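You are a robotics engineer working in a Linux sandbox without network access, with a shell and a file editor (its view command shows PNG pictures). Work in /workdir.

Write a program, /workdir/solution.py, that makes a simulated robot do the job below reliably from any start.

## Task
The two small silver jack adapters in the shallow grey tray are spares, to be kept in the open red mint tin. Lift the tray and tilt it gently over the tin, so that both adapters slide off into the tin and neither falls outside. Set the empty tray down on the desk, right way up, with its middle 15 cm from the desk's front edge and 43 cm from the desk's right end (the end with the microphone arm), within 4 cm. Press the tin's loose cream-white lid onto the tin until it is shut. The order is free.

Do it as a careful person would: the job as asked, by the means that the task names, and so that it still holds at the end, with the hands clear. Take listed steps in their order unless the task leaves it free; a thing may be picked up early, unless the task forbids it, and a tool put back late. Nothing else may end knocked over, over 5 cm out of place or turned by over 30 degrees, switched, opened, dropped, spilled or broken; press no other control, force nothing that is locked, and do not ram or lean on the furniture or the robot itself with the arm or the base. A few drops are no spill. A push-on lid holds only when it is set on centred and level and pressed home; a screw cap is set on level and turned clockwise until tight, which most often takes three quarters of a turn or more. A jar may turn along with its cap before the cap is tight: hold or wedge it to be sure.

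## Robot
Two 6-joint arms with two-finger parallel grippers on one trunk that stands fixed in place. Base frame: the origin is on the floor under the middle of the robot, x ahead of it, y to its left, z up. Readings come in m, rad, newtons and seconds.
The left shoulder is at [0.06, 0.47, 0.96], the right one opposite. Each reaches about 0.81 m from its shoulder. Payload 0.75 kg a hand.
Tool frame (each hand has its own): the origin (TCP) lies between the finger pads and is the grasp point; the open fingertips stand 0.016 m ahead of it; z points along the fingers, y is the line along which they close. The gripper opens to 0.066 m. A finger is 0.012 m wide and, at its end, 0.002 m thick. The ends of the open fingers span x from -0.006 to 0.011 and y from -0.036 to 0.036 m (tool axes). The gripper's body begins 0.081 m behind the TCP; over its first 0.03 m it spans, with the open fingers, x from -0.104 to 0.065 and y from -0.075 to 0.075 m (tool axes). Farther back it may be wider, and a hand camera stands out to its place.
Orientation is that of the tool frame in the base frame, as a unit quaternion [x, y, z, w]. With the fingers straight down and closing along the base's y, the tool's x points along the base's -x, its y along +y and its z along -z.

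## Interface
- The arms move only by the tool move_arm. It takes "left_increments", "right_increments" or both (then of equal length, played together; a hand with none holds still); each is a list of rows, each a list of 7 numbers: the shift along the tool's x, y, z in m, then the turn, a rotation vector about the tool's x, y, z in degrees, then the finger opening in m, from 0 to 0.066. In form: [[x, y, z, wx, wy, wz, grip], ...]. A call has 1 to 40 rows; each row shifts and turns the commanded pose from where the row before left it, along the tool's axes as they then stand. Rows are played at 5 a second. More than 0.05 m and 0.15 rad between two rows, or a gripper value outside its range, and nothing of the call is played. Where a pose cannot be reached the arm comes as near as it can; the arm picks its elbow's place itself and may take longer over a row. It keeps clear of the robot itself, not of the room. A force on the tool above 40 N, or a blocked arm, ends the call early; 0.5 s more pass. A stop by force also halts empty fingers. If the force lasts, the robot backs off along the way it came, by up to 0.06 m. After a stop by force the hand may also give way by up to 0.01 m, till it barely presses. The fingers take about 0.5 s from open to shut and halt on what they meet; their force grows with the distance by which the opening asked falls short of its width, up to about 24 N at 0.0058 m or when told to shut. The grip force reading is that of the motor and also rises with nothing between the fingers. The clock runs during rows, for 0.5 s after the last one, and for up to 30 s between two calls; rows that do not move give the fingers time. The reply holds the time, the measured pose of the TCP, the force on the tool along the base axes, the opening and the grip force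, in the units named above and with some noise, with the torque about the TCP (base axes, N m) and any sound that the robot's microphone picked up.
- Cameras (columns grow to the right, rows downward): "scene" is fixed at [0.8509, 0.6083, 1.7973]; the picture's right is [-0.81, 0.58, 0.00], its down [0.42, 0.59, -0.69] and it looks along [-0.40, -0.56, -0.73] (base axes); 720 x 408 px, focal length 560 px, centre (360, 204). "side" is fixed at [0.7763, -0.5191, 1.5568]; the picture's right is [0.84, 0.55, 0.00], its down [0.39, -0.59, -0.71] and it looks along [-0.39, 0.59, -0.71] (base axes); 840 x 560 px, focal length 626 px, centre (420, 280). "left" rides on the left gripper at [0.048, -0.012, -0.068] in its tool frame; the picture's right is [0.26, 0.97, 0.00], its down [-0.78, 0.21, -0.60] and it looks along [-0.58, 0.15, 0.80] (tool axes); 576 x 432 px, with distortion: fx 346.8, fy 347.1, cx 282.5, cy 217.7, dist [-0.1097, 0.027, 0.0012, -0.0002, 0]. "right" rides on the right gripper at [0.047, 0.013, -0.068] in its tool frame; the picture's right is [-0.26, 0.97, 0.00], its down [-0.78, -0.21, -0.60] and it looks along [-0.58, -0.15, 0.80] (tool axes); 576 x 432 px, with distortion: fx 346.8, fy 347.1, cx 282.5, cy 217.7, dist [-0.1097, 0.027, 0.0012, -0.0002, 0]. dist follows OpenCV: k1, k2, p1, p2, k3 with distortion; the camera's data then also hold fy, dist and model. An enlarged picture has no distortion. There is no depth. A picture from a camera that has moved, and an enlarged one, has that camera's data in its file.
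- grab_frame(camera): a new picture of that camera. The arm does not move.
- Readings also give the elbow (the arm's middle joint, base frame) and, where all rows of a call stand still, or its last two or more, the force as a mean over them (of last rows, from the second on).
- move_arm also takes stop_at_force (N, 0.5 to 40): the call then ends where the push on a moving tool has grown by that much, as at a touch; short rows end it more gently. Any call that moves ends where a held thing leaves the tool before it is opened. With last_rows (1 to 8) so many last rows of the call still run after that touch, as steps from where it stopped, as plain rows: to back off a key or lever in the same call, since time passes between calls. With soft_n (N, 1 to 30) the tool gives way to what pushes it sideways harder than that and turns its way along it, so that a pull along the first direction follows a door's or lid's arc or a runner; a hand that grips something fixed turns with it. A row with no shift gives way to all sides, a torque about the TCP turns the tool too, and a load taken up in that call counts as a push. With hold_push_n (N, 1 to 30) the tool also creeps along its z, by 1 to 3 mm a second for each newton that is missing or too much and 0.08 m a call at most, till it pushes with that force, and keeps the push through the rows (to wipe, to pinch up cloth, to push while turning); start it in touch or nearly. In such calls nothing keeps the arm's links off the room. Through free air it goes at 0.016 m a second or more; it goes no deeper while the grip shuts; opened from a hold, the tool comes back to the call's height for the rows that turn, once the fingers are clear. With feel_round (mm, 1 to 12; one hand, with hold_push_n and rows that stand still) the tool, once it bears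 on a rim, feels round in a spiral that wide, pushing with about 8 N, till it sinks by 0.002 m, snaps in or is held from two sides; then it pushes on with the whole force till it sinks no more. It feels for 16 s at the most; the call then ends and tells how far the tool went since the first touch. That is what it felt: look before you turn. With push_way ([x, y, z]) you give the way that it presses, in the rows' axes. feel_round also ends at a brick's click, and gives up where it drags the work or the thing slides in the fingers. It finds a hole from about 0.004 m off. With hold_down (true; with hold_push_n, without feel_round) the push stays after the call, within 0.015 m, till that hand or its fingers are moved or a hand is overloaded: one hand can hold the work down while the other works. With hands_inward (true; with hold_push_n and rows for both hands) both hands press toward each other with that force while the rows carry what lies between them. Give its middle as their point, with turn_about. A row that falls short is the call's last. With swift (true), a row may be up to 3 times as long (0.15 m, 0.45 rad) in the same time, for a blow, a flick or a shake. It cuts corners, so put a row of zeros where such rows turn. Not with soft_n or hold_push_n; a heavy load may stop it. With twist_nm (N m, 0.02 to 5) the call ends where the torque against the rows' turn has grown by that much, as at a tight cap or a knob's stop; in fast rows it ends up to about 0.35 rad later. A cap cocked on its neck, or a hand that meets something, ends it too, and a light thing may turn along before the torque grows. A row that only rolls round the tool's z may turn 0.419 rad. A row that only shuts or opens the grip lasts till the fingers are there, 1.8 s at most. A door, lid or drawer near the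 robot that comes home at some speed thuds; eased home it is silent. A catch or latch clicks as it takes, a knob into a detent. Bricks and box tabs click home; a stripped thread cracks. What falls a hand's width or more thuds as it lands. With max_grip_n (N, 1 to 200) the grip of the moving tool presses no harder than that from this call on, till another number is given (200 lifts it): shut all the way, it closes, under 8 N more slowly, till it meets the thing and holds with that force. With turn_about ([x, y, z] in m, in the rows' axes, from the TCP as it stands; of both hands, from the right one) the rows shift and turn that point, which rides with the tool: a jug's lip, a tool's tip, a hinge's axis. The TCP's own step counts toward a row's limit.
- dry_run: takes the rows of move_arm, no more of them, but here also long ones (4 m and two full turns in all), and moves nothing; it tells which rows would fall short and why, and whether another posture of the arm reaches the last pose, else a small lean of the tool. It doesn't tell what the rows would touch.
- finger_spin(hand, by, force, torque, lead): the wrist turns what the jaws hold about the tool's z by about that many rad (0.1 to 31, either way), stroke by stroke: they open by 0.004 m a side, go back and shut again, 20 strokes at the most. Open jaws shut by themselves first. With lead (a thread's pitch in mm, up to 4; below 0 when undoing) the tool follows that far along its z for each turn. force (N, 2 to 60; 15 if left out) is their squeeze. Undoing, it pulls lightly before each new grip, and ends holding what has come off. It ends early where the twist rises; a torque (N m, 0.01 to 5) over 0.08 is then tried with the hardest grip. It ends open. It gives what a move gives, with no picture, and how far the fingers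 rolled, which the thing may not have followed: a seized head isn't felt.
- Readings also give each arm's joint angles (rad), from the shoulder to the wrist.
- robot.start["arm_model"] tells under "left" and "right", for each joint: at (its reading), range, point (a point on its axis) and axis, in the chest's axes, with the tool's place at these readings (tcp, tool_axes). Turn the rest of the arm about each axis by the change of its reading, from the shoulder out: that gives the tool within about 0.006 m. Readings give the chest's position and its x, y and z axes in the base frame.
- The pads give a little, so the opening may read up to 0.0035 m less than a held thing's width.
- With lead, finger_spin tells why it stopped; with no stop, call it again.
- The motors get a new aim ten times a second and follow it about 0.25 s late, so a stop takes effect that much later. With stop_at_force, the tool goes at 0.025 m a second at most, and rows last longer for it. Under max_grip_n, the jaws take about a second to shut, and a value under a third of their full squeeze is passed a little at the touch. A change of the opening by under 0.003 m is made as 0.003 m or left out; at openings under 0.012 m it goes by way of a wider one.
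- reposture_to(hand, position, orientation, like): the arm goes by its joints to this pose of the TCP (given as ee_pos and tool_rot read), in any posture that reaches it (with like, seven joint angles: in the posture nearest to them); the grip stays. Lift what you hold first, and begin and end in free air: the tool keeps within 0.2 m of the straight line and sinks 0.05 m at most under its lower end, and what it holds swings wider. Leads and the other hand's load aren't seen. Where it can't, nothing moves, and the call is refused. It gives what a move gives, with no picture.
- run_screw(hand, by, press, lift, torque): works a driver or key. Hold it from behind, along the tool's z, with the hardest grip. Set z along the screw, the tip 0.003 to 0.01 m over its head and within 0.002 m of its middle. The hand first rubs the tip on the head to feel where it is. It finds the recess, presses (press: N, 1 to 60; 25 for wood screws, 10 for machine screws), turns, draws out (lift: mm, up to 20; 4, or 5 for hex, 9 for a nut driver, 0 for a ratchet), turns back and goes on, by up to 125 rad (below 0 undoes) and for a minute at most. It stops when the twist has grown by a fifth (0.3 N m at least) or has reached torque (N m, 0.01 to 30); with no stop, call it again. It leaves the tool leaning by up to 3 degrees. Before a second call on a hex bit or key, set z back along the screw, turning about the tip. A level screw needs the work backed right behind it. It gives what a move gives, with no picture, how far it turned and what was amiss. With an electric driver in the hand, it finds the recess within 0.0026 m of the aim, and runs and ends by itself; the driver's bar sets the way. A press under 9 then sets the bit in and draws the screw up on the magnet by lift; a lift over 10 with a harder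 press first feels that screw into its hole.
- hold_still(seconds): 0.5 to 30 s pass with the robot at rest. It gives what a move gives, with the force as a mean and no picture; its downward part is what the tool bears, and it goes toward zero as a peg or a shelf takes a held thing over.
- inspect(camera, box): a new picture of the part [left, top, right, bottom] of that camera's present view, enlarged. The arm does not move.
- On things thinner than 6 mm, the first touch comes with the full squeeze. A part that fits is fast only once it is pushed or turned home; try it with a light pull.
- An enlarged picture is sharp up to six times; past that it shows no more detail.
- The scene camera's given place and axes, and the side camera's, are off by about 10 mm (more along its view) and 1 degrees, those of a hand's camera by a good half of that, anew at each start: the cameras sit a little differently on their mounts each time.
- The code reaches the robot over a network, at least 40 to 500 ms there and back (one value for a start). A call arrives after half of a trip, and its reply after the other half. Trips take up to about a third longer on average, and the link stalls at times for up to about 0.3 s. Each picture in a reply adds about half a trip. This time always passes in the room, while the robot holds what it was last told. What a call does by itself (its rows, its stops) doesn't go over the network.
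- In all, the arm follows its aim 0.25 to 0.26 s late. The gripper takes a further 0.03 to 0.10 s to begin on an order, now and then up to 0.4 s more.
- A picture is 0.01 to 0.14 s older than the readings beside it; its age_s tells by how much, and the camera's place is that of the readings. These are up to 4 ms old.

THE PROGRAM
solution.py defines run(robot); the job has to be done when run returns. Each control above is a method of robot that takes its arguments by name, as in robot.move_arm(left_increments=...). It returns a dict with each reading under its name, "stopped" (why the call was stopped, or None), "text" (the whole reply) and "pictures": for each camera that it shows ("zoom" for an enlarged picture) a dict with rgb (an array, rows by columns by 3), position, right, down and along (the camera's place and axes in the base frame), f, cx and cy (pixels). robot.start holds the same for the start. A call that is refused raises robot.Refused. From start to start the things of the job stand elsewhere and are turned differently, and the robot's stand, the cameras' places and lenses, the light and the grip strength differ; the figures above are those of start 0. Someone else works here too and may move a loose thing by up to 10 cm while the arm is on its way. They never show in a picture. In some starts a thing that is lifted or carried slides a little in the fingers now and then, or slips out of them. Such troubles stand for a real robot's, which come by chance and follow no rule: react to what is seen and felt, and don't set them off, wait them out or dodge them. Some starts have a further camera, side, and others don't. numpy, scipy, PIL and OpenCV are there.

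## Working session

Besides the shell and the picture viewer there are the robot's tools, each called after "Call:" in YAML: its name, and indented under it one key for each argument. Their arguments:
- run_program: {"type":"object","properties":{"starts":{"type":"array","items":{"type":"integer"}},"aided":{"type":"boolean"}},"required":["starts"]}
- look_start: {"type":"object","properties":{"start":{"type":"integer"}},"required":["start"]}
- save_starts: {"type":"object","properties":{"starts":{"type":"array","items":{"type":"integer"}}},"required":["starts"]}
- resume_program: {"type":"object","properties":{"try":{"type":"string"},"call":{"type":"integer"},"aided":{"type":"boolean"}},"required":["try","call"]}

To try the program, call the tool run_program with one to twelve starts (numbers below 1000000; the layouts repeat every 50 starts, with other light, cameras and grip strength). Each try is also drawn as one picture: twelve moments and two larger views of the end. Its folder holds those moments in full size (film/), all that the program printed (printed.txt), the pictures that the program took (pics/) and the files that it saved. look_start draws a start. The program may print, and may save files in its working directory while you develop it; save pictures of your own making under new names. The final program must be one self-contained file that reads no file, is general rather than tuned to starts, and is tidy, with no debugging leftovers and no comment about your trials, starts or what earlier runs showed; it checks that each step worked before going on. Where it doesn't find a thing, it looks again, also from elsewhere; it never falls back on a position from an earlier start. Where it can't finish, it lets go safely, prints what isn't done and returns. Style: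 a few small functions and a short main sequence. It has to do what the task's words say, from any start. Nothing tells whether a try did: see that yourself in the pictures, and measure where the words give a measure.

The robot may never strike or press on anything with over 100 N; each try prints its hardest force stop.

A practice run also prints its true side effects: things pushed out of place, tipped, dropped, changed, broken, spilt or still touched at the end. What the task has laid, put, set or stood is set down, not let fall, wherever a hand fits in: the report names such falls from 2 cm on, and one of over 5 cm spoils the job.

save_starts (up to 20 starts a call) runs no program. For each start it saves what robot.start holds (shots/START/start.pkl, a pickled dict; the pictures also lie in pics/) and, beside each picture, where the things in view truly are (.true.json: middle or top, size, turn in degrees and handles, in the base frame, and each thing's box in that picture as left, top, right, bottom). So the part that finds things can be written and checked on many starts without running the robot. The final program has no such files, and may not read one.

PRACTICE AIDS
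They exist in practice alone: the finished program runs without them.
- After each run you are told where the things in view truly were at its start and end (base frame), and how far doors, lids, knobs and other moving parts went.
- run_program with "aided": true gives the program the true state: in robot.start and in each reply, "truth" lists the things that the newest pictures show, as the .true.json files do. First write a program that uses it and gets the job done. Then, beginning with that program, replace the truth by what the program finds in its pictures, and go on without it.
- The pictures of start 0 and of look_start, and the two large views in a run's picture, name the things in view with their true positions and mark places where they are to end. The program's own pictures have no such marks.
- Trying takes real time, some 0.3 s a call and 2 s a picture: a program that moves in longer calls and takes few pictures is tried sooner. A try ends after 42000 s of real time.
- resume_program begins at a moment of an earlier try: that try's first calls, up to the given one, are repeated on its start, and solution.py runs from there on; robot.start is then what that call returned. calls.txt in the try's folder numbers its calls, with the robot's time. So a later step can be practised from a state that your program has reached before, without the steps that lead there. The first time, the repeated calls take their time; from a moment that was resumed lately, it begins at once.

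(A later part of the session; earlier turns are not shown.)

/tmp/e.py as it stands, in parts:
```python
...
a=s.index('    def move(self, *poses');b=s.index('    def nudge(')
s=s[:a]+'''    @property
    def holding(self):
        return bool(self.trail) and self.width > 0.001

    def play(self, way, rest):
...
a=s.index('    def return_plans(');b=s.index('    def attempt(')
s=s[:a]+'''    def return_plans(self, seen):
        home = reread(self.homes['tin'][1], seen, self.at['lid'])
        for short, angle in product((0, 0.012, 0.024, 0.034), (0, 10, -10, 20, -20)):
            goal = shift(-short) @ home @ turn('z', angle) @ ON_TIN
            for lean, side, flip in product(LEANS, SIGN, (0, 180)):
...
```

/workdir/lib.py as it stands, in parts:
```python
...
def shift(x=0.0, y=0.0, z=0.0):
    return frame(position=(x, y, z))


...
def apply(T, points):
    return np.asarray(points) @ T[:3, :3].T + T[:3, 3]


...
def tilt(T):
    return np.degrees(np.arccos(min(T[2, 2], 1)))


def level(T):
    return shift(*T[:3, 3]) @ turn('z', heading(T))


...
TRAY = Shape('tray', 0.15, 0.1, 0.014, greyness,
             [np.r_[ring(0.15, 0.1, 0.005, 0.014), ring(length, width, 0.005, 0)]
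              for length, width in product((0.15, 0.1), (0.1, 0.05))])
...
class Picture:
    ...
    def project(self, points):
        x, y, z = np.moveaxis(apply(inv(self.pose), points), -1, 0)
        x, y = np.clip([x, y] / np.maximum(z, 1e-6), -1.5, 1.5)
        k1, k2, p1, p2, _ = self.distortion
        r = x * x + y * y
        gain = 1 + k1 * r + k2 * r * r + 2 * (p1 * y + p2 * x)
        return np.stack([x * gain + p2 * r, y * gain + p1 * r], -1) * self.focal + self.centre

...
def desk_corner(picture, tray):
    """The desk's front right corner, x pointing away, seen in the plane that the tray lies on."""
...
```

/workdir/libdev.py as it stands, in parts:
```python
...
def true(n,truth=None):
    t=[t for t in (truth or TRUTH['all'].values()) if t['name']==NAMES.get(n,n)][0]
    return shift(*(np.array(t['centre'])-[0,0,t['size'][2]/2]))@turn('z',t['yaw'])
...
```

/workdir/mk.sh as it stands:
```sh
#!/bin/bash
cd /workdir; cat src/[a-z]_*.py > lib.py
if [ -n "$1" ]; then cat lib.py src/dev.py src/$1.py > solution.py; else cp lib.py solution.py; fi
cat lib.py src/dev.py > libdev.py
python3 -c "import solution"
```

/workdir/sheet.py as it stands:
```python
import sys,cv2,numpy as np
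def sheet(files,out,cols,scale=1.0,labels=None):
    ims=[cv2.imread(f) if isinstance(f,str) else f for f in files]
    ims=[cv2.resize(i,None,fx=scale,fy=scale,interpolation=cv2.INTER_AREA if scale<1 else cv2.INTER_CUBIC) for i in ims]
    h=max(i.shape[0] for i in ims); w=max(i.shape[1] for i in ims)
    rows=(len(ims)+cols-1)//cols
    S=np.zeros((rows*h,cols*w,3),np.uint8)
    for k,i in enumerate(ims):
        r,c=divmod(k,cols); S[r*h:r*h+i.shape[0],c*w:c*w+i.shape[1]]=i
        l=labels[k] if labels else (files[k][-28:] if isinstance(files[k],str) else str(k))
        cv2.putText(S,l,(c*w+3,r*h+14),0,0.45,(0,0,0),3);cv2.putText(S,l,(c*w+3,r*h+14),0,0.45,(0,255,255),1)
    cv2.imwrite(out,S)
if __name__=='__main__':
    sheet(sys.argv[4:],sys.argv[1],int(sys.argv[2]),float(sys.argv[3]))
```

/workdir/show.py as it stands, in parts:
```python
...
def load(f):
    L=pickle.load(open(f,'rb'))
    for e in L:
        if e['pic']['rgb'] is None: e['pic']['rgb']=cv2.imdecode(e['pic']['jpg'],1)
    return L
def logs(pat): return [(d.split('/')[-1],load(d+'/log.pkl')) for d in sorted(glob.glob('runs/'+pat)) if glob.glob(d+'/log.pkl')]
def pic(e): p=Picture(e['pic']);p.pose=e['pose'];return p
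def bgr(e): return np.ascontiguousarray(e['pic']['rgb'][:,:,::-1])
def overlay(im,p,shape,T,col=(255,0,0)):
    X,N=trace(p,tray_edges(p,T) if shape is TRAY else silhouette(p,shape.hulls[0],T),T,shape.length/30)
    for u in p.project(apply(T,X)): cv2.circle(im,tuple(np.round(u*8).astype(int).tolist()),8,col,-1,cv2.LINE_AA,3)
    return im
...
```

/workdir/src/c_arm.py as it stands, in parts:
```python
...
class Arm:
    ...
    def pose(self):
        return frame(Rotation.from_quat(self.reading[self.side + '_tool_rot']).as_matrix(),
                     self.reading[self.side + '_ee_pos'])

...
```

```bash
cd /workdir; cat src/d_steps.py
```

```text
# ---------------------------------------------------------------- handling things

DESK = 0.8  # the height of its top
ON_TIN = shift(z=TIN.height)
PARK = {'left': hand(0.24, 0.3, 1.02, -40, 10), 'right': hand(0.22, -0.28, 0.97, 40, 15)}
HAND_BODY = np.array([*product((-0.04, 0.04), (-0.075, 0.075), (-0.081, -0.11)),
                      *product((-0.104, 0.07), (-0.04, 0.04), (-0.07, -0.13))])
MICROPHONE = np.linspace((0.175, -0.16, 0.378), (0.208, -0.078, 0.455), 5)  # in the frame front
# A way to move a thing: the arm, its pose in the thing's frame, the width between its fingers,
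# the poses that the thing is to pass, and a cost for ranking.
Plan = namedtuple('Plan', 'side grasp width way cost', defaults=[0])


def sight(arm, shape, guess, least, span=0.02, **options):
    """A thing's pose from an enlarged picture of the place where it should be."""
    T, seen = fit(arm.look(shape, guess, span + 0.01), shape, guess, span, **options)
    if seen < least:
        raise Trouble(f'the {shape.name} is not seen where it should be')
    return T


def find(arm, shape, near, radius):
    """A thing's pose, if it stands upright within a radius of near and in the camera's view."""
    picture, least = arm.look(), 0.8 if shape is LID else 0.55
    if shape is ADAPTER:
        return spot_bar(picture, shape, near, radius)
    turns = range(0, 180, 10) if shape is TIN else (-5, 0, 5)
    for reach in (radius, radius / 3):
        with suppress(Trouble):
            T = sight(arm, shape, spot(picture, shape, near, reach), least, 0.025, turns=turns)
            if tilt(T) < 15 and abs((T - near)[2, 3]) < 0.05:
                return facing(T, near)
    raise Trouble(f'the {shape.name} is not seen standing near its place')


class Handler:
    """The two arms, where each thing was last seen, and which arm first took it from where."""

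    def __init__(self, robot):
        self.arms = {side: Arm(robot, side) for side in SIGN}
        self.at, self.homes, self.front = {}, {}, None
        self.faults = Trouble, robot.Refused

    def note(self, shape, T, like):
        """Keep a seen pose, set level at the height of another."""
        self.at[shape.name] = shift(z=(like - T)[2, 3]) @ level(T)

    def park(self, arm):
        if not np.allclose(arm.command, PARK[arm.side]):
            arm.opening = OPEN
            if arm.command[2, 3] < 0.92:
                arm.move(arm.viewpoint(shift(*arm.command[:2, 3], DESK + 0.02)), rest=0)
            arm.move(PARK[arm.side])

    def use(self, side):
        """An arm, once the other one is out of its way."""
        self.park(self.arms['left' if side == 'right' else 'right'])
        return self.arms[side]

    def search(self, arm, shape, radius, *places):
        """Look for a thing round some places, from above the robot and from several sides."""
        arm.opening, sign = OPEN, SIGN[arm.side]
        for aside, near in product((0, -0.1, 0.06), places):
            eye = 0.12, sign * (min(sign * near[1, 3], -0.07) + aside), 1.15
            arm.move(arm.aimed(eye, near[:3, 3]), rest=2)
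            with suppress(Trouble):
                return self.note(shape, find(arm, shape, near, radius), near)
        raise Trouble(f'the {shape.name} is not found')

    def examine(self, arm, shape):
        """A thing's pose as an arm sees it from close by; it is searched for if it is gone."""
        arm.opening = OPEN
        for _ in range(3):
            near = self.at[shape.name]
            arm.move(arm.viewpoint(near @ shift(z=shape.height / 2)), rest=2)
            try:
                T = find(arm, shape, near, 0.14)
            except Trouble:
                on_tin = [ON_TIN @ self.at['tin']] if shape is LID else []
                self.search(arm, shape, 0.25, shift(z=DESK - near[2, 3]) @ near, *on_tin)
                continue
            self.note(shape, T, near)
            if apart(T, near) < 0.05:
                return T
        raise Trouble(f'the {shape.name} is not seen from close by')

    def strain(self, side, *poses):
        """Like stretch, and inf too if the arm would meet the desk, its shelf or its gear."""
        x, y, z = np.vstack([apply(inv(self.front) @ T, HAND_BODY) for T in poses]).T
        floor = np.select([x > 0.378, y > 0.43, x > 0.28], [0.18, 0.1, 0.06], 0.03)
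        gap = cdist(np.vstack([forearm(side, T) for T in poses]), apply(self.front, MICROPHONE)).min()
        if np.any(z < floor) or gap < 0.085:
            return np.inf
        return stretch(side, *poses) + 1000 * (max(x.max() - 0.355, 0) + max(0.1 - gap, 0))

    def choose(self, shape, plans):
        """The easiest of the plans, or None if none can be carried out."""
        T, best, least = self.at[shape.name], None, np.inf
        for plan in sorted(plans, key=lambda plan: plan.cost):
            if plan.cost < least:
                poses = [P @ plan.grasp for P in (T, LIFT @ T, *plan.way)]
                view = self.arms[plan.side].viewpoint(T)
                cost = plan.cost + 2 * self.strain(plan.side, view, hover(poses[0]), *poses)
                if cost < least:
                    best, least = plan, cost
        return best

    def confirm(self, shape, plans):
        """An arm's easiest plan once it has seen the thing from close by, and the pose it saw."""
        first = self.choose(shape, plans()) or next(iter(plans()))
        for side in dict.fromkeys(plan.side for plan in (first, *plans())):
            T = self.examine(self.use(side), shape)
            plan = self.choose(shape, (plan for plan in plans() if plan.side == side))
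            if plan:
                return plan, T
        raise Trouble(f'the {shape.name} is out of reach')

    def take(self, shape, plans):
        """Grasp a thing by the easiest plan. Returns that and the pose it was seen in."""
        plan, T = self.confirm(shape, plans)
        arm = self.arms[plan.side]
        arm.opening = min(plan.width + 0.028, OPEN)
        if shape is ADAPTER:
            arm.move(hover(T @ plan.grasp) @ shift(0.03), rest=2)
            with suppress(Trouble):
                T = find(arm, shape, T, 0.03)
        else:
            arm.move(hover(T @ plan.grasp), rest=2)
            T = sight(arm, shape, T, 0.15 if shape is TRAY else 0.3, 0.015, sway=0.02)
        if (self.at[shape.name] @ plan.grasp)[2, 3] < DESK + 0.04:
            arm.touch_down(shift(z=DESK - T[2, 3]) @ T @ plan.grasp)
            T = shift(z=(arm.pose - T @ plan.grasp)[2, 3]) @ T
        else:
            arm.settle(shift(z=0.03) @ T @ plan.grasp, height=0.006)
            arm.settle(T @ plan.grasp)
        arm.grip(plan.width)
        self.homes.setdefault(shape.name, (plan.side, self.at[shape.name]))
        return plan, T

    def carry(self, shape, plans, height=0.025):
        """Move a thing low over the desk. If it slips out, it is looked for below the hand."""
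        plan, T = self.take(shape, plans)
        arm, start, goal = self.arms[plan.side], self.at[shape.name], plan.way[-1]
        T = shift(*(goal - T)[:2, 3]) @ T @ turn('z', heading(goal) - heading(start))
        try:
            arm.lift(height)
            arm.follow(shift(z=height) @ T @ plan.grasp)
            arm.put(T @ plan.grasp)
        except Trouble:
            if not arm.holding:
                self.note(shape, arm.pose @ inv(plan.grasp), start)
            raise
        self.at[shape.name] = goal
```

```bash
cd /workdir; cat src/e_job.py; cat src/dev.py src/log.py
```

```text
# ---------------------------------------------------------------- the job

TRAY_GOAL = shift(0.15, 0.43)  # from the desk's front right corner
TRAY_TURN = turn('z', 65)  # how the tray is turned at its goal
WORK = turn('z', 85)  # how the tin is turned while it is filled and shut
POUR_GRASP = pinch(-(TRAY.length - TRAY_WALL) / 2, 0, TRAY_FLOOR + 0.012, -90, -25)
TILTS = (65, 70, 78, 86, 93, 100, 107, 114, 120)
LEANS = (10, 20, 30, 40, 50)
WALLS = (0, 90, 180, 270)


def end_grasp(z, flip, lean, skew=0):
    """A grasp across the tin or its lid, near one end so that the camera sees past it."""
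    return turn('z', flip) @ pinch(-0.02, 0, z, skew, lean)


def wall_grasp(shape, thickness, z, wall, flip, lean):
    """A pinch of the wall at the heading wall; past its middle, so that the next wall is cleared."""
    across = shape.width if wall % 180 else shape.length
    past = 0.008 * np.sign(flip) if shape is TIN else 0
    return turn('z', wall) @ pinch((across - thickness) / 2, past, z, flip, lean)


def tipped(angle):
    """The tray tilted toward its lip, the wall at +y: the lip at y = 0, the lowest edge at z = 0."""
    tray = turn('x', -angle)
    low = apply(tray, TRAY.hulls[0])[:, 2].min()
    lip = apply(tray, (0, TRAY.width / 2 - TRAY_WALL, TRAY.height))
    return shift(0, -lip[1], -low) @ tray


def pouring(angle, along=None):
    """The tray's pose in the tin's frame, with the adapter that is due to leave over the opening.

    The one farther from the lip comes to lie on the other and leaves first.
    """
    first, second = along or (0, 0)
    x = first + (second - first) * np.interp(angle, (100, 114), (0.2, 0.8))
    gap = np.interp(angle, (65, 86), (0.032, 0.015))
    return shift(-x, -0.011, TIN.height + gap) @ tipped(angle)


def pour_way(tray, tin, angle):
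    """The tray's way from the desk to above the tin; it is tilted by the angle while still low."""
    lip = tray @ inv(tipped(0))
    return [*(LIFT @ lip @ tipped(a) for a in (0, angle / 2, angle)),
            shift(z=0.1) @ lip @ tipped(angle), tin @ pouring(angle)]


class Job(Handler):
    """The steps of the job. Each raises Trouble unless it worked, and may then be tried again."""

    def __init__(self, robot):
        super().__init__(robot)
        self.corner = self.tray_from_afar = self.along = None
        self.tilted = self.both_in = False
        self.push = 28

    def survey(self):
        """Calibrate the hands' cameras; find the tray, the desk's corner, the lid and the tin."""
        for side, spots in (('right', (0.19, 0.23, 0.15)), ('left', (0.29, 0.25, 0.33))):
            self.arms[side].calibrate(hand(x, -0.21 * SIGN[side], 1.08, -20, 5) for x in spots)
        self.search(self.arms['right'], TRAY, 0.25, shift(0.45, -0.13, DESK) @ TRAY_TURN)
        self.measure_desk()
        self.examine(self.arms['right'], TRAY)
        self.front = shift(*self.tray_goal()[:3, 3]) @ shift(-0.15, 0.115)
        front, arm = self.front[0, 3], self.use('left')
        self.search(arm, LID, 0.2, shift(front + 0.1, 0.15, DESK))
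        self.search(arm, TIN, 0.25, shift(front + 0.18, 0.05, DESK))
        self.examine(arm, LID)

    def measure_desk(self):
        """See the tray, what lies in it and the desk's corner, all from one place."""
        arm, near = self.use('right'), self.at['tray']
        front, end = near[:2, 3] - (0.16, 0.54) if self.corner is None else self.corner[:2, 3]
        self.park(arm)
        arm.opening = 0
        for back, aside in ((0, 0), (0.03, 0.05), (-0.02, -0.04)):
            x, y = 0.1 - back, end + 0.3 + aside
            ahead = 0.44 * np.tan(np.arctan2(front - x, 0.44) + np.radians(26))
            arm.move(arm.aimed((x, y, DESK + 0.44), (x + ahead, y, DESK)), rest=3)
            with suppress(Trouble):
                T = facing(find(arm, TRAY, near, 0.14), TRAY_TURN)
                corner = level(inv(T) @ desk_corner(arm.look(), T))
                self.along = adapters_along(arm.look(TRAY, T, 0.005), T)
                self.note(TRAY, T, near)
                self.corner, self.tray_from_afar = self.at['tray'] @ corner, self.at['tray']
                return
        raise Trouble('the tray and the edges of the desk are not seen together')

    def tray_goal(self):
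        """The tray's goal, as it holds for the latest view of the tray."""
        goal = reread(self.corner @ TRAY_GOAL, self.tray_from_afar, self.at['tray'])
        return facing(shift(*goal[:2, 3], DESK) @ TRAY_TURN, self.at['tray'])

    def tray_plans(self):
        """The short walls are best to hold, since the adapters cannot roll against them."""
        goal = self.tray_goal()
        for lean, wall, flip in product((20, 35, 50), WALLS, (90, -90)):
            grasp = wall_grasp(TRAY, TRAY_WALL, TRAY_FLOOR + 0.012, wall, flip, lean)
            yield Plan('right', grasp, TRAY_WALL, [LIFT @ LIFT @ goal, goal], lean + wall % 180)

    def place_tray(self):
        """Shift the tray until it is seen at its goal."""
        for _ in range(4):
            with suppress(Trouble):  # far from its goal, the tray may be out of that view
                if self.at['tray'] is not self.tray_from_afar:
                    self.measure_desk()
                miss = inv(self.corner @ TRAY_GOAL @ TRAY_TURN) @ self.at['tray']
                if norm(miss[:2, 3]) < 0.021 and (self.emptied or abs(heading(miss)) < 12):
                    return
            self.carry(TRAY, self.tray_plans, 0.01)
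        raise Trouble('the tray does not get to its goal')

    def bother(self, tin):
        """How hard it is to fill and shut the tin at a pose: 0 at best, inf if it cannot be done."""
        tin = facing(tin, WORK)
        lid = ON_TIN @ tin @ end_grasp(0.011, 180, 30)
        crowding = max(0.17 - apart(tin, self.at['tray']), 0.115 - apart(tin, self.at['lid']), 0)
        if abs(heading(tin) - heading(WORK)) > 12 or tin[0, 3] < 0.4 or crowding > 0.035:
            return np.inf
        return (600 * crowding + self.strain('left', LIFT @ lid, lid)
                + self.strain('right', *(tin @ pouring(a) @ POUR_GRASP for a in TILTS[1::4])))

    def tin_plans(self):
        ys = sorted(np.arange(-0.1, 0.07, 0.01), key=abs)
        spots = [shift(x, y, DESK) @ WORK for x in (0.43, 0.455) for y in ys]
        bother, work = min(((self.bother(T), T) for T in spots), key=lambda pair: pair[0])
        for skew, lean, side, goal in product((0, 12, -12), LEANS, SIGN, (work, work @ turn('z', 180))):
            way, cost = [LIFT @ goal, goal], lean + 2 * abs(skew) + bother
            for flip in (0, 180):
                yield Plan(side, end_grasp(0.052, flip, lean, skew), TIN.width, way, cost)
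            for wall, flip in product(WALLS, (90 + skew, -90 + skew)):
                yield Plan(side, wall_grasp(TIN, TIN_WALL, 0.062, wall, flip, lean), TIN_WALL, way, cost + 40)

    def ready_tin(self):
        """Bring the tin to where both arms reach it well."""
        for _ in range(4):
            if self.bother(self.at['tin']) < 25:
                self.examine(self.use('left'), TIN)
                if self.bother(self.at['tin']) < 25:
                    return
            self.carry(TIN, self.tin_plans)
        raise Trouble('the tin does not get to a good place')

    def pour_plans(self):
        tray, tin = self.at['tray'], facing(self.at['tin'], WORK)
        return [Plan('right', POUR_GRASP, TRAY_WALL, pour_way(tray, tin, TILTS[0]))]

    def pour(self):
        """Tilt the tray over the tin and set it down again."""
        self.ready_tin()
        arm, tin = self.use('right'), facing(self.at['tin'], WORK)
        arm.move(arm.viewpoint(tin @ shift(z=TIN.height / 2)), rest=2)
        tin = level(find(arm, TIN, tin, 0.06))
        _, home = self.take(TRAY, self.pour_plans)
        self.tilted = True
        tin, grasp = self.tilt_tray(home, shift(z=(home - tin)[2, 3] + 0.01) @ tin)
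        tin = shift(z=0.02) @ tin
        way = tin @ pouring(TILTS[-1], self.along), *pour_way(home, tin, 90)[::-1]
        arm.follow(*(T @ grasp for T in way))
        arm.put(home @ grasp)

    def adapter_plans(self, place):
        for lean, flip, goal in product(LEANS[:3], (0, 180), (place, place @ turn('z', 180))):
            grasp = turn('z', flip) @ pinch(0, 0, 0.011, 0, lean)
            yield Plan('right', grasp, ADAPTER.width, [LIFT @ goal, goal], lean)

    def gather(self):
        """Lay adapters that have fallen on the desk back into the tray, side by side."""
        arm = self.use('right')
        for _ in range(2):
            try:
                self.search(arm, ADAPTER, 0.25, self.at['tray'], self.at['tin'])
            except Trouble:
                return
            T = self.examine(arm, TRAY)
            x = np.mean(adapters_along(arm.look(TRAY, T, 0.005), T) or 0)
            place = self.at['tray'] @ shift(np.clip(x, -0.04, 0.04))
            self.carry(ADAPTER, partial(self.adapter_plans, place))

    @property
    def emptied(self):
        return self.tilted and self.along is None

    def fill_tin(self):
        """Pour until both adapters are seen in the tin, or none is left on the tray or the desk."""
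        if self.tilted:
            self.gather()
        self.place_tray()
        if not self.emptied:
            self.pour()
            self.measure_desk()
            self.both_in = self.emptied and self.look_into_tin()
            if not self.both_in:
                raise Trouble('the adapters are not both seen in the tin')

    def watch_tin(self, angle):
        """The tin as the left camera sees it from where a tray with that tilt is not edge-on."""
        arm, near = self.arms['left'], facing(self.at['tin'], WORK)
        eye = (0.24, 0.15, 0.24) if angle < 90 else (0.19, 0.2, 0.21)
        arm.move(arm.aimed(apply(near, eye), apply(near, (0, -0.025, 0.155))), rest=2)
        tin = find(arm, TIN, near, 0.05)
        if apart(tin, near) > 0.03:
            raise Trouble('the tin has been moved')
        return tin

    def tilt_tray(self, home, tin):
        """Tilt the held tray step by step, each time until the left camera sees it in its place.

        Returns the tin's pose and the grasp on the tray as they then hold for the right arm.
        """
        arm, grasp = self.arms['right'], POUR_GRASP
        self.watch_tin(TILTS[0])
        arm.lift()
        arm.follow(*(T @ grasp for T in pour_way(home, tin, TILTS[0])[1:]))
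        for angle in TILTS:
            aim, span = pouring(angle, self.along), 0.03 if angle < 75 else 0.015
            for tolerance in (0.008, 0.01, 0.012, 0.015):
                arm.nudge(tin @ aim @ grasp, speed=0.05 if angle < 80 else 0.025)
                arm.settle(tin @ aim @ grasp, within=0.003)
                seen = self.watch_tin(angle)
                guess = seen @ inv(tin) @ arm.pose @ inv(grasp)
                tray = inv(seen) @ sight(self.arms['left'], TILTED_TRAY, guess, 0.3, span,
                                         turns=(-10, 0, 10, 20), axis='x', pull=0.3)
                tin = shift(*(arm.pose - tin @ tray @ grasp)[:3, 3]) @ tin
                grasp = inv(tin @ tray) @ arm.pose
                if norm((tray - aim)[:3, 3]) < tolerance:
                    break
            else:
                raise Trouble('the tray does not get to its place over the tin')
        return tin, grasp

    def look_into_tin(self):
        """Whether both adapters are seen in the tin from straight above."""
        tin = self.at['tin']
        arm, yaw = (self.use('right'), 0) if tin[1, 3] < 0.02 else (self.use('left'), 180)
        view, rings = arm.viewpoint(tin @ shift(z=TIN.height / 2)), 0
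        arm.move(view, rest=0)
        for aside in (0, 0.01, -0.01):
            above = shift(*tin[:3, 3] + (aside, 0, 0.22)) @ turn('z', yaw) @ turn('x', 180) @ inv(arm.mount)
            if rings < 4 and stretch(arm.side, view, above) < np.inf:
                arm.move(above)
                arm.settle(above, 0.004, 0.01)
                arm.move(rest=2)
                with suppress(Trouble):
                    tin = sight(arm, TIN, tin, 0.5, 0.025)
                    rings = dark_rings(arm.look(TIN, tin), tin)
        arm.move(view, rest=0)
        return rings >= 4

    def lid_plans(self):
        above = LIFT @ ON_TIN @ self.at['tin']
        risen = shift(z=(above - self.at['lid'])[2, 3]) @ self.at['lid']
        for lean, flip in product(LEANS, (0, 180)):
            goal = facing(above, WORK) @ turn('z', 180 + flip)
            yield Plan('left', end_grasp(0.011, flip, lean), LID.width, [risen, goal], lean)

    @property
    def lid_on_tin(self):
        return self.at['lid'][2, 3] > DESK + 0.03

    def set_lid(self):
        """Set the lid on the tin, steered by what the hand's camera sees of both. Returns its pose."""
        plan, T = self.take(LID, self.lid_plans)
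        arm, sunk = self.arms['left'], shift(z=(T - self.at['lid'])[2, 3])
        arm.lift()
        grasp = inv(sight(arm, LID, arm.pose @ inv(plan.grasp), 0.3, 0.008)) @ arm.pose
        tin, span = sunk @ plan.way[-1] @ inv(LIFT @ ON_TIN), 0.025
        backed_off = tin @ ON_TIN @ shift(z=0.008) @ grasp @ shift(z=-0.02)
        arm.follow(sunk @ plan.way[0] @ grasp, backed_off)
        for _ in range(5):
            arm.move(rest=2)
            lid = sight(arm, LID, arm.pose @ inv(grasp), 0.3, 0.006)
            tin = sight(arm, SHADED_TIN, tin, 0.15, span, hidden=apply(lid, ROUND_LID))
            grasp, span = inv(lid) @ arm.pose, 0.008
            goal = tin @ ON_TIN @ shift(z=0.016) @ grasp
            miss = inv(goal @ inv(grasp)) @ lid
            if norm(miss[:2, 3]) < 0.0012 and miss[2, 3] < 0.006 and abs(heading(miss)) < 1.5:
                break
            arm.settle(goal, 0.001, 0.004)
        self.note(TIN, facing(tin, self.at['tin']), self.at['tin'])
        self.at['lid'] = ON_TIN @ self.at['tin']
        return arm.put(shift(z=-0.016) @ goal, within=0.0015) @ inv(grasp)

    def press_lid(self, lid):
        """Press on the lid's middle with the shut fingers; harder from the second time on."""
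        arm = self.arms['left']
        arm.set_fingers(0)
        top = shift(*lid[:3, 3]) @ pinch(0, 0, LID.height + 0.011, -55, 25)
        arm.touch_down(top)
        arm.press(self.push)
        self.push = 36
        arm.settle(LIFT @ top, 0.005, 0.008)

    def lid_holds(self):
        """A shut lid lifts the tin, which then keeps its place in the hand's picture."""
        plans = [Plan(side, end_grasp(0.011, flip, lean), LID.width, [], lean + 10 * SIGN[side])
                 for lean, side, flip in product(LEANS, SIGN, (0, 180))]
        plan, T = self.take(LID, lambda: plans)
        if self.lid_on_tin:
            self.at['tin'] = facing(inv(ON_TIN) @ self.at['lid'], self.at['tin'])
        arm = self.arms[plan.side]
        standing = arm.look()
        arm.lift()
        lifted = arm.look()
        arm.put(T @ plan.grasp, within=0.0015)
        return self.lid_on_tin and red_unchanged(standing, lifted) > 0.65

    def shut_tin(self):
        """Set the lid on the tin, press it home and try it, unless it already holds."""
        if self.lid_on_tin and self.lid_holds():
            return
        if not self.lid_on_tin:
            self.ready_tin()
            self.both_in = self.both_in or self.look_into_tin()
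        self.homes.setdefault('tin', ('left', self.at['tin']))
        self.press_lid(self.set_lid())
        if not self.lid_holds():
            raise Trouble('the lid does not hold')

    def return_plans(self, seen):
        home = reread(self.homes['tin'][1], seen, self.at['lid'])
        for short, angle in product((0, 0.012, 0.024, 0.034), (0, 10, -10, 20, -20)):
            goal = shift(-short) @ home @ turn('z', angle) @ ON_TIN
            for lean, side, flip in product(LEANS, SIGN, (0, 180)):
                cost = lean + 2000 * short + 3 * abs(angle)
                yield Plan(side, end_grasp(-0.002, flip, lean), LID.width, [LIFT @ goal, goal], cost)

    def tin_at_home(self, distance, angle):
        """Whether the shut tin stands near its first place, for the arm that saw it there."""
        side, home = self.homes['tin']
        self.examine(self.use(side), LID)
        miss = inv(ON_TIN @ home) @ facing(self.at['lid'], home)
        return norm(miss[:3, 3]) < distance and abs(heading(miss)) < angle

    def return_tin(self):
        """Put the shut tin back where it stood, or as near to that as an arm reaches."""
        if not self.tin_at_home(0.02, 12):
            self.carry(LID, partial(self.return_plans, self.at['lid']))
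            if not self.tin_at_home(0.042, 25):
                raise Trouble('the tin is not back in its place')

    def attempt(self, step, tries=10):
        """Do a step; after trouble, let go safely and try it anew."""
        for _ in range(tries):
            try:
                step()
                return True
            except self.faults as trouble:
                print(f'Trouble: {trouble}.')
                self.clear()
        return False

    def clear(self):
        """Free both hands and take them off the desk."""
        for arm in self.arms.values():
            for _ in range(3):
                with suppress(*self.faults):
                    arm.let_go()
                    self.park(arm)
                    break


def run(robot):
    job = Job(robot)
    steps = [(job.survey, 'finding the things'),
             (job.fill_tin, 'pouring the adapters into the tin'),
             (job.place_tray, 'setting the tray down at its goal'),
             (job.shut_tin, 'shutting the tin'),
             (job.return_tin, 'putting the tin back')]
    try:
        while steps and job.attempt(steps[0][0]):
            steps.pop(0)
    finally:
        job.clear()
    left = [name for _, name in steps] + ([] if job.both_in else ['seeing both adapters in the tin'])
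    print(f'Not done: {", ".join(left)}.' if left else 'The job is done.')


# ---- dev
import pickle
np.set_printoptions(precision=4,suppress=True,linewidth=200)
LOG=[];TRUTH={}
def show(T): return 'mm %s deg %s'%((T[:3,3]*1000).round(1),Rotation.from_matrix(T[:3,:3]).as_euler('xyz',degrees=True).round(1))
NAMES={'tin':'mint tin','lid':'mint tin lid','tray':'badge blank tray'}
def true(n,truth=None):
    t=[t for t in (truth or TRUTH['all'].values()) if t['name']==NAMES.get(n,n)][0]
    return shift(*(np.array(t['centre'])-[0,0,t['size'][2]/2]))@turn('z',t['yaw'])
class Spy:
    def __init__(s,robot):
        s.robot=robot;s.start=robot.start;s.Refused=robot.Refused;TRUTH['all']={};s.note(robot.start);s.n=0
    def note(s,r):
        for t in r.get('truth') or []: TRUTH['all'][t['name']]=t
        if r.get('truth'): TRUTH['last']=r['truth']
        for k,p in (r.get('pictures') or {}).items(): TRUTH['pic']=p
        TRUTH['time']=r.get('time_s')
        for line in r.get('text','').split('\n'):
            if 'say' in globals() and any(w in line.lower() for w in ('click','thud','sound','heard','slip')): say('SOUND',line[:200])
    def __getattr__(s,k):
        f=getattr(s.robot,k)
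        def g(**a):
            r=f(**a);s.note(r);s.n+=1;TRUTH['call']=s.n;return r
        return g
def keep(tag,picture,**k): LOG.append(dict(tag=tag,pic=TRUTH['pic'],pose=picture.pose,truth=dict(TRUTH['all']),last=TRUTH.get('last'),**k))
def dump():
    for e in LOG: e['pic']=dict(e['pic'],rgb=None,jpg=cv2.imencode('.jpg',e['pic']['rgb'],[cv2.IMWRITE_JPEG_QUALITY,97,cv2.IMWRITE_JPEG_SAMPLING_FACTOR,cv2.IMWRITE_JPEG_SAMPLING_FACTOR_444])[1])
    pickle.dump(LOG,open('log.pkl','wb'))
def tr(robot,names=('mint tin','mint tin lid'),cam='scene'):
    t=robot.grab_frame(camera=cam)['truth']
    print('TRUTH',[(x['name'][-4:],x['centre'],x['yaw'],x['tilt']) for x in t if x['name'] in names]);return t

import sys,traceback,time
_fit,_marks,_run,_corner,_refine=fit,adapters_along,run,desk_corner,refine
OUT=open('trace.txt','w')
def say(*a): print(TRUTH.get('call'),*a,file=OUT,flush=True)
def mm(v): return ','.join('%.0f'%(x*1000) for x in v)
def show(T): return mm(T[:3,3])+'/'+','.join('%.0f'%a for a in Rotation.from_matrix(T[:3,:3]).as_euler('xyz',degrees=True))
def fit(picture,shape,guess,span=0.02,turns=(0,),axis='z',sway=0.08,pull=0,hidden=None):
    T,q=_fit(picture,shape,guess,span,turns,axis,sway,pull,hidden)
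    f=sys._getframe(3);tag=f.f_code.co_name if f.f_code.co_name!='find' else f.f_back.f_code.co_name
    name='tilted' if shape is TILTED_TRAY else shape.name
    keep(tag,picture,T=T,shape=name,seen=q,guess=guess,span=span,turns=turns,sway=sway,pull=pull,hidden=hidden,call=TRUTH['call'])
    try: t=true(shape.name);e='E %s/%.0f'%(mm(apply(T,(0,0,shape.height/2))-apply(t,(0,0,shape.height/2))),heading(inv(facing(t,T))@T))
    except Exception: e=''
    say('#%d'%(len(LOG)-1),tag,name,'%.2f'%q,show(T),'G',mm((T-guess)[:3,3]),e)
    return T,q
def refine(picture,image,edges_at,T,spacing,leeway,*a):
    T,q=_refine(picture,image,edges_at,T,spacing,leeway,*a)
    if spacing==0.001: keep('cal',picture,seen=q,tool=T);say('#%d'%(len(LOG)-1),'cal %.2f'%q)
    return T,q
def probe(eye,angle):
    t=eye.robot.grab_frame(camera='left').get('truth')
    if not t: return
    g=lambda n:[x for x in t if x['name']==n]
    if not(g('mint tin') and g('badge blank tray')): return
    tin=facing(true('tin',t),WORK);tr_=g('badge blank tray')[0];th=tr_['tilt'];c=apply(inv(tin),tr_['centre']);R=turn('x',-th)
    lip=c+apply(R,(0,.0475,.007));low=c[2]+min(apply(R,(0,.05,.007))[2],apply(R,(0,.05,-.007))[2])-.07
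    say('POUR',angle,th,'tin',mm(tin[:2,3]),'lip',mm(lip[:2]),'gap',mm([low]),'ad',[mm(apply(inv(tin),x['centre'])) for x in g('jack adapter')])
_bar=spot_bar
def spot_bar(picture,shape,near,radius):
    try: T=_bar(picture,shape,near,radius)
    except Trouble: keep('bar',picture);say('#%d'%(len(LOG)-1),'bar none');raise
    keep('bar',picture,T=T,shape='adapter');say('#%d'%(len(LOG)-1),'bar',show(T));return T
def adapters_along(picture,tray):
    m=_marks(picture,tray);keep('marks',picture,T=tray,shape='tray',seen=m[0] if m else 0);say('#%d'%(len(LOG)-1),'marks',m and mm(m));return m
_red=red_unchanged
def red_unchanged(a,b):
    r=_red(a,b);say('red_unchanged %.2f'%r);return r
_rings=dark_rings
def dark_rings(picture,tin):
    n=_rings(picture,tin);keep('above',picture,T=tin,shape='tin',seen=n);say('#%d'%(len(LOG)-1),'rings',n);return n
_sight=sight
def sight(arm,shape,guess,least,span=0.02,**o):
    if shape is TILTED_TRAY: probe(arm,sys._getframe(1).f_locals['angle'])
    return _sight(arm,shape,guess,least,span,**o)
def desk_corner(picture,tray):
    keep('desk',picture,T=tray,shape='tray');return _corner(picture,tray)
def wrap(cls,name,after=None):
    f=getattr(cls,name)
    def g(s,*a,**k):
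        try: r=f(s,*a,**k)
        except Trouble as t: say(name,'TROUBLE',t);raise
        if after: after(s,r,*a,**k)
        return r
    g.__name__=name;setattr(cls,name,g)
def state():
    return [(n,mm(true(n)[:3,3]),round(heading(true(n)))) for n in('tin','lid') if NAMES[n] in TRUTH['all']]
wrap(Arm,'touch_down',lambda s,r,goal,*a:say('touch',s.side,mm((s.pose-goal)[:3,3]),round(s.reading[s.side+'_contact_force'][2])))
wrap(Arm,'grip',lambda s,r,w:say('grip',s.side,s.width))
wrap(Arm,'press',lambda s,r,f:say('press',f,s.reading['stopped']))
MOV=open('moves.txt','w')
def mv(s,r,*a,**k):
    f=sys._getframe(3);n=f.f_code.co_name+'<'+f.f_back.f_code.co_name+'<'+f.f_back.f_back.f_code.co_name
    print(TRUTH['call'],s.side[0],n,'pose',','.join('%.1f'%(x*1000) for x in s.pose[:3,3]),'cmd-pose',mm((s.command-s.pose)[:3,3]),'F',np.round(s.reading[s.side+'_contact_force']).astype(int).tolist(),'q',np.degrees(s.reading[s.side+'_joint angles']).round().astype(int).tolist(),'lag',s.lag.round(1).tolist(),'w',s.width,file=MOV,flush=True)
wrap(Arm,'move',mv)
wrap(Arm,'anchor',lambda s,r:say('ANCHOR',s.side,mm(s.pose[:3,3]),mm((s.command-s.pose)[:3,3]),sys._getframe(6).f_code.co_name))
_move=Arm.move
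def move(s,*poses,**k):
    if s.side=='right' and poses and 'studio desk' in TRUTH['all']:
        P=[s.command,*poses];way=[T for A,B in zip(P,P[1:]) for T in between(A,B,.02)]
        g=cdist(np.vstack([forearm('right',T) for T in way]),MICROPHONE+np.r_[TRUTH['all']['studio desk']['top']]-(.18,.172,0)).min()
        if g<.088: say('MIC',round(g*1000),sys._getframe(1).f_code.co_name)
    return _move(s,*poses,**k)
Arm.move=move
wrap(Job,'take',lambda s,r,shape,p:say('took',shape.name,r[0].side,'lean %.0f'%(180-tilt(r[0].grasp)),'to',show(r[0].way[-1]) if r[0].way else ''))
wrap(Job,'measure_desk',lambda s,r:say('DESK',show(s.corner),'tray rel',show(inv(s.corner)@s.at['tray']),'true',mm(true('tray')[:2,3]-np.array(TRUTH['all']['studio desk']['top'][:2])+[.18,.72]) if 'studio desk' in TRUTH['all'] else ''))
wrap(Job,'attempt',lambda s,r,step,*a:say('==== STEP',step.__name__,r,state()))
def lidprobe(s,r,*a):
    t=s.arms['left'].robot.grab_frame(camera='left').get('truth')
    if t:
        try: say('LIDON',show(inv(facing(true('tin',t),WORK))@facing(true('lid',t),WORK)))
        except Exception: pass
wrap(Job,'set_lid',lidprobe)
wrap(Arm,'play',lambda s,r,*a: r and say('STOP',s.side,'elbow %.0f'%s.joints[2],r[:80]))
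def run(robot):
    try: _run(Spy(robot))
    finally: dump()
```

```bash
cd /workdir; cat lay.py; cat show.py; cat pick.py; ls shots/0/pics shots/1/pics; python3 -c "
import json;d=json.load(open('shots/0/pics/000_scene.true.json'));print(json.dumps(d)[:3000])"; cp -r src src_v5
```

```text
import json,glob,os,pickle
import numpy as np
def layout(s):
    T={}
    for f in glob.glob(f'shots/{s}/pics/*.true.json'):
        for t in json.load(open(f))['things']: T.setdefault(t['name'],t)
    return T
STARTS=[s for s in range(50) if os.path.exists(f'shots/{s}/start.pkl')]
if __name__=='__main__':
  for s in STARTS:
    T=layout(s);d=pickle.load(open(f'shots/{s}/start.pkl','rb'))
    t=T['mint tin'];print(s,T['studio desk']['top'][:2],'tin',t['centre'][:2],round(t['yaw']),'tray',T['badge blank tray']['centre'][:2],round(T['badge blank tray']['yaw']),'side' if 'side' in d['pictures'] else '-',np.round(d['left_ee_pos'],2),np.round(d['right_ee_pos'],2))
from libdev import *
from sheet import sheet
import glob,sys
def load(f):
    L=pickle.load(open(f,'rb'))
    for e in L:
        if e['pic']['rgb'] is None: e['pic']['rgb']=cv2.imdecode(e['pic']['jpg'],1)
    return L
def logs(pat): return [(d.split('/')[-1],load(d+'/log.pkl')) for d in sorted(glob.glob('runs/'+pat)) if glob.glob(d+'/log.pkl')]
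def pic(e): p=Picture(e['pic']);p.pose=e['pose'];return p
def bgr(e): return np.ascontiguousarray(e['pic']['rgb'][:,:,::-1])
def overlay(im,p,shape,T,col=(255,0,0)):
    X,N=trace(p,tray_edges(p,T) if shape is TRAY else silhouette(p,shape.hulls[0],T),T,shape.length/30)
    for u in p.project(apply(T,X)): cv2.circle(im,tuple(np.round(u*8).astype(int).tolist()),8,col,-1,cv2.LINE_AA,3)
    return im
SH={s.name:s for s in(TIN,LID,TRAY,ADAPTER)};SH['tilted']=TILTED_TRAY
if __name__=='__main__':
    ims,lab=[],[]
    for n,L in logs(sys.argv[1]):
        for i,e in enumerate(L):
            if any(t in e['tag'] for t in sys.argv[2].split(',')):
                im=bgr(e)
                if 'T' in e: overlay(im,pic(e),SH[e['shape']],e['T'])
                ims.append(im);lab.append(f"{n[4:]} {i} {e['tag']} {e.get('seen',0):.2f}")
    k=int(sys.argv[5]) if len(sys.argv)>5 else 0
    sheet(ims[k:k+24],'v/a.png',int(sys.argv[3]),float(sys.argv[4]),lab[k:k+24]);print(len(ims))
from show import *
L=logs(sys.argv[1])[0][1];ims=[];lab=[]
for i in map(int,sys.argv[2].split(',')):
    e=L[i];im=bgr(e)
    if 'T' in e: overlay(im,pic(e),SH[e['shape']],e['T'])
    ims.append(im);lab.append(f"{i} {e['tag']} {e.get('seen',0):.2f}")
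sheet(ims,'v/a.png',int(sys.argv[3]),float(sys.argv[4]),lab)
shots/0/pics:
000_left.json
000_left.png
000_left.true.json
000_right.json
000_right.png
000_right.true.json
000_scene.json
000_scene.png
000_scene.true.json
000_side.json
000_side.png
000_side.true.json

shots/1/pics:
000_left.json
000_left.png
000_left.true.json
000_right.json
000_right.png
000_right.true.json
000_scene.json
000_scene.png
000_scene.true.json
000_side.json
000_side.png
000_side.true.json
{"time_s": 0.0, "things": [{"name": "badge blank tray", "centre": [0.5, -0.18, 0.807], "size": [0.15, 0.1, 0.014], "yaw": -90.0, "tilt": 0, "foot_top_z": [0.8, 0.814], "box": [247, 212, 315, 272]}, {"name": "mint tin", "centre": [0.623, 0.044, 0.835], "size": [0.065, 0.05, 0.07], "yaw": 93.0, "tilt": 0, "foot_top_z": [0.8, 0.87], "box": [261, 303, 302, 356]}, {"name": "jack adapter", "centre": [0.5, -0.196, 0.809], "size": [0.046, 0.009, 0.01], "yaw": -90.0, "tilt": 1, "foot_top_z": [0.803, 0.814], "box": [271, 229, 283, 243]}, {"name": "jack adapter", "centre": [0.509, -0.171, 0.809], "size": [0.046, 0.009, 0.01], "yaw": -90.0, "tilt": 1, "foot_top_z": [0.803, 0.814], "box": [273, 237, 286, 252]}, {"name": "studio desk", "top": [0.52, -0.01, 0.8], "size": [1.36, 0.34], "yaw": -90.0}, {"name": "microphone boom", "centre": [0.522, -0.336, 1.223], "handles": [[0.469, -0.479, 1.233]], "moves": "turns", "axis": [0.94, -0.34, 0.0], "pivot": [0.437, -0.567, 1.15], "now": 45.0, "shut_open": [-5.0, 45.0], "box": [192, 0, 230, 89]}, {"name": "mint tin lid", "centre": [0.5, 0.1, 0.806], "size": [0.068, 0.053, 0.012], "yaw": -90.0, "tilt": 0, "foot_top_z": [0.8, 0.812], "box": [330, 308, 369, 345]}, {"name": "headphones", "centre": [0.521, 0.344, 0.842], "size": [0.178, 0.194, 0.09], "yaw": -70.0, "tilt": 1, "foot_top_z":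 [0.796, 0.889], "box": [374, 357, 480, 408]}]}
```

View /workdir/start0/pics/000_scene.png

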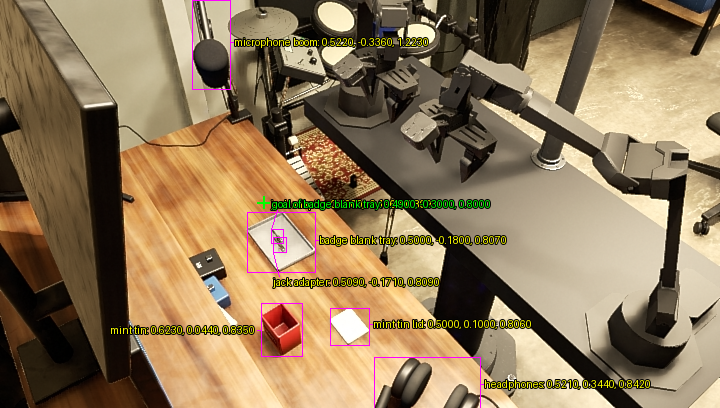

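```bash
cd /workdir; ./mk.sh log; ls runs | tail -40 | tr '\n' ' '; cat > t66.py <<'E'
from show import *
import sys
for n,L in logs('0[34][0-9]*'):
    if int(n[:3])<37: continue
    for i,e in enumerate(L):
        if e['tag']=='desk' and 'studio desk' in e['truth']:
            p=pic(e);T=e['T'];prev=L[i-1]
            t=[x for x in e['truth'].values()];tt=true('tray',t);top=np.array(e['truth']['studio desk']['top'])
            rel=tt[:2,3]-top[:2]+[.18,.72]
            try: c=level(inv(T)@desk_corner(p,T));r=inv(c)[:2,3]
            except Trouble: r=np.array([np.nan]*2)
            d_seen=norm((T-p.pose)[:3,3]);d_true=norm((tt-p.pose)[:3,3])
            h=(inv(T)@p.pose)[2,3]
            print(n,i,'seen %.2f'%prev['seen'],'err',((r-rel)*1000).round(),'true',(rel*1000).round(),'dist %.3f'%(d_seen/d_true),'h %.3f'%(h/(p.pose[2,3]-.8)),'off',((T-tt)[:3,3]*1000).round(),'tilt %.1f'%tilt(T))
E
python3 t66.py > v/t66.txt; wc -l v/t66.txt; awk '{k=$1; c[k]++; if(c[k]<=3) print}' v/t66.txt | cut -c1-150
```

```text
034_start36 034_start6 035_start18 035_start20 035_start25 035_start36 035_start38 035_start39 036_start18 036_start20 036_start25 036_start39 037_start0 037_start18 037_start20 037_start25 037_start38 037_start39 038_start0 038_start25 038_start38 038_start39 039_start1 039_start15 039_start28 039_start3 039_start31 039_start8 040_start8 041_start8 042_start8 043_start8 044_start10 044_start11 044_start14 044_start16 044_start17 044_start19 044_start21 044_start4 63 v/t66.txt
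039_start1 4 seen 0.72 err [ 2. -5.] true [160. 550.] dist 1.008 h 1.012 off [ -2.  -1. -10.] tilt 0.8
039_start1 11 seen 0.72 err [ 2. -5.] true [160. 550.] dist 1.008 h 1.011 off [ -3.  -0. -10.] tilt 0.8
039_start1 16 seen 0.74 err [ 1. -6.] true [149. 437.] dist 1.010 h 1.011 off [ -2.  -1. -10.] tilt 0.8
039_start15 4 seen 0.75 err [2. 1.] true [160. 550.] dist 1.009 h 1.010 off [10. 13.  8.] tilt 1.8
039_start15 11 seen 0.74 err [ 2. -1.] true [160. 550.] dist 1.009 h 1.010 off [11. 12.  8.] tilt 1.8
039_start15 16 seen 0.73 err [ 6. -6.] true [138. 449.] dist 1.030 h 1.021 off [18. 18. -3.] tilt 2.3
039_start28 4 seen 0.74 err [ 2. -3.] true [160. 550.] dist 1.012 h 1.011 off [ -0. -20. -22.] tilt 3.5
039_start28 11 seen 0.73 err [  2. -25.] true [160. 550.] dist 1.011 h 1.010 off [ -4. -19. -25.] tilt 3.5
039_start28 16 seen 0.75 err [ 2. -4.] true [138. 449.] dist 1.016 h 1.012 off [  3. -20. -17.] tilt 3.5
039_start3 4 seen 0.74 err [  2. -11.] true [160. 550.] dist 1.014 h 1.009 off [ 34. -29.   0.] tilt 1.2
039_start3 11 seen 0.75 err [  2. -11.] true [160. 550.] dist 1.014 h 1.010 off [ 33. -30.  -1.] tilt 1.3
039_start3 16 seen 0.76 err [  1. -11.] true [131. 446.] dist 1.014 h 1.011 off [ 26. -29.   0.] tilt 1.5
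039_start31 4 seen 0.75 err [2. 3.] true [160. 550.] dist 1.005 h 1.005 off [-12.  23.  -4.] tilt 0.2
039_start31 11 seen 0.73 err [ 2. -1.] true [160. 550.] dist 1.004 h 1.005 off [-12.  19.  -4.] tilt 0.4
039_start31 16 seen 0.76 err [ 2. -2.] true [146. 431.] dist 1.006 h 1.008 off [-5. 19. -3.] tilt 0.4
039_start8 4 seen 0.75 err [-0.  1.] true [160. 550.] dist 1.009 h 1.011 off [-3.  8. -4.] tilt 0.7
039_start8 11 seen 0.73 err [-0.  1.] true [160. 550.] dist 1.009 h 1.011 off [-3.  8. -4.] tilt 0.6
039_start8 16 seen 0.76 err [1. 3.] true [147. 424.] dist 1.010 h 1.011 off [-1.  8. -5.] tilt 0.7
043_start8 28 seen 0.68 err [ 4. -6.] true [158. 429.] dist 1.026 h 1.013 off [  5.  12. -11.] tilt 2.5
043_start8 63 seen 0.76 err [ 3. -7.] true [147. 450.] dist 1.027 h 1.015 off [  5.  12. -11.] tilt 2.4
043_start8 96 seen 0.76 err [ 5. -4.] true [147. 451.] dist 1.028 h 1.017 off [  5.  13. -11.] tilt 2.3
044_start10 4 seen 0.74 err [-0.  1.] true [160. 550.] dist 1.014 h 1.016 off [12.  5. -0.] tilt 1.2
044_start10 11 seen 0.75 err [-0.  1.] true [160. 550.] dist 1.014 h 1.015 off [12.  5. -0.] tilt 1.2
044_start10 16 seen 0.76 err [ 2. -0.] true [144. 421.] dist 1.014 h 1.016 off [ 8.  4. -3.] tilt 1.2
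044_start11 4 seen 0.75 err [2. 3.] true [160. 550.] dist 1.000 h 1.008 off [-28.  41.   0.] tilt 3.5
044_start11 11 seen 0.75 err [2. 1.] true [160. 550.] dist 1.000 h 1.008 off [-28.  40.   0.] tilt 3.3
044_start11 16 seen 0.76 err [1. 1.] true [153. 428.] dist 1.000 h 1.008 off [-22.  40.  -6.] tilt 3.4
044_start14 4 seen 0.74 err [ 2. -3.] true [160. 550.] dist 1.008 h 1.010 off [ -2.  -4. -10.] tilt 1.5
044_start14 11 seen 0.68 err [ 2. -1.] true [160. 550.] dist 1.007 h 1.009 off [ -3.  -4. -10.] tilt 1.5
044_start14 60 seen 0.60 err [11. 22.] true [149. 431.] dist 1.089 h 1.107 off [ 19.  22. -43.] tilt 6.5
044_start16 4 seen 0.74 err [-0.  1.] true [160. 550.] dist 1.019 h 1.015 off [43. -5. 15.] tilt 4.7
044_start16 11 seen 0.70 err [-2. -1.] true [160. 550.] dist 1.018 h 1.015 off [ 42. -11.  11.] tilt 4.8
044_start16 20 seen 0.82 err [  2. -31.] true [132. 422.] dist 1.016 h 1.018 off [ 31. -29.  -2.] tilt 5.0
044_start17 4 seen 0.74 err [2. 1.] true [160. 550.] dist 1.013 h 1.013 off [  7.  -7. -10.] tilt 1.6
044_start17 11 seen 0.74 err [ 2. -9.] true [160. 550.] dist 1.012 h 1.013 off [  2.  -7. -13.] tilt 1.5
044_start17 16 seen 0.77 err [ 2. -5.] true [140. 436.] dist 1.014 h 1.014 off [ 6. -7. -7.] tilt 1.7
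044_start19 4 seen 0.70 err [6. 5.] true [160. 550.] dist 1.026 h 1.039 off [-24.  31. -23.] tilt 2.2
044_start19 11 seen 0.70 err [8. 7.] true [160. 550.] dist 1.025 h 1.038 off [-24.  30. -23.] tilt 2.3
044_start19 16 seen 0.76 err [-1. -0.] true [147. 411.] dist 1.001 h 1.007 off [-31.  22. -18.] tilt 4.4
044_start21 6 seen 0.57 err [20. 89.] true [160. 550.] dist 1.192 h 1.202 off [111.  50. -43.] tilt 5.9
044_start21 16 seen 0.74 err [  2. -27.] true [160. 550.] dist 1.018 h 1.014 off [ 49. -16.  17.] tilt 3.6
044_start4 4 seen 0.73 err [ -0. -11.] true [160. 550.] dist 1.018 h 1.016 off [  4. -27. -27.] tilt 3.0
044_start4 19 seen 0.62 err [ 3. 17.] true [123. 444.] dist 1.037 h 1.048 off [  5. -26. -29.] tilt 1.5
044_start4 24 seen 0.77 err [  4. -30.] true [124. 405.] dist 1.034 h 1.013 off [ -2. -14. -28.] tilt 5.0
```

```bash
cd /workdir; cat > t67.py <<'E'
from show import *
ims=[];lab=[]
for r,i in [('039_start28',4),('039_start28',11),('044_start16',20),('044_start21',16),('044_start4',24),('039_start3',4),('044_start21',6),('044_start14',60),('044_start19',4)]:
    e=logs(r)[0][1][i];p=pic(e);T=e['T'];im=bgr(e);overlay(im,p,TRAY,T)
    c=desk_corner(p,T)@shift(0,0.015)
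    for P in ([(x,0,0) for x in np.arange(0,.3,.02)]+[(0,y,0) for y in np.arange(0,.6,.02)]):
        cv2.circle(im,tuple(np.round(p.project(apply(c,P))).astype(int).tolist()),1,(0,255,0),-1)
    ims.append(im);lab.append(f'{r} {i}')
sheet(ims,'v/a.png',3,1.0,lab)
E
python3 t67.py
```

```text
(no output)
```

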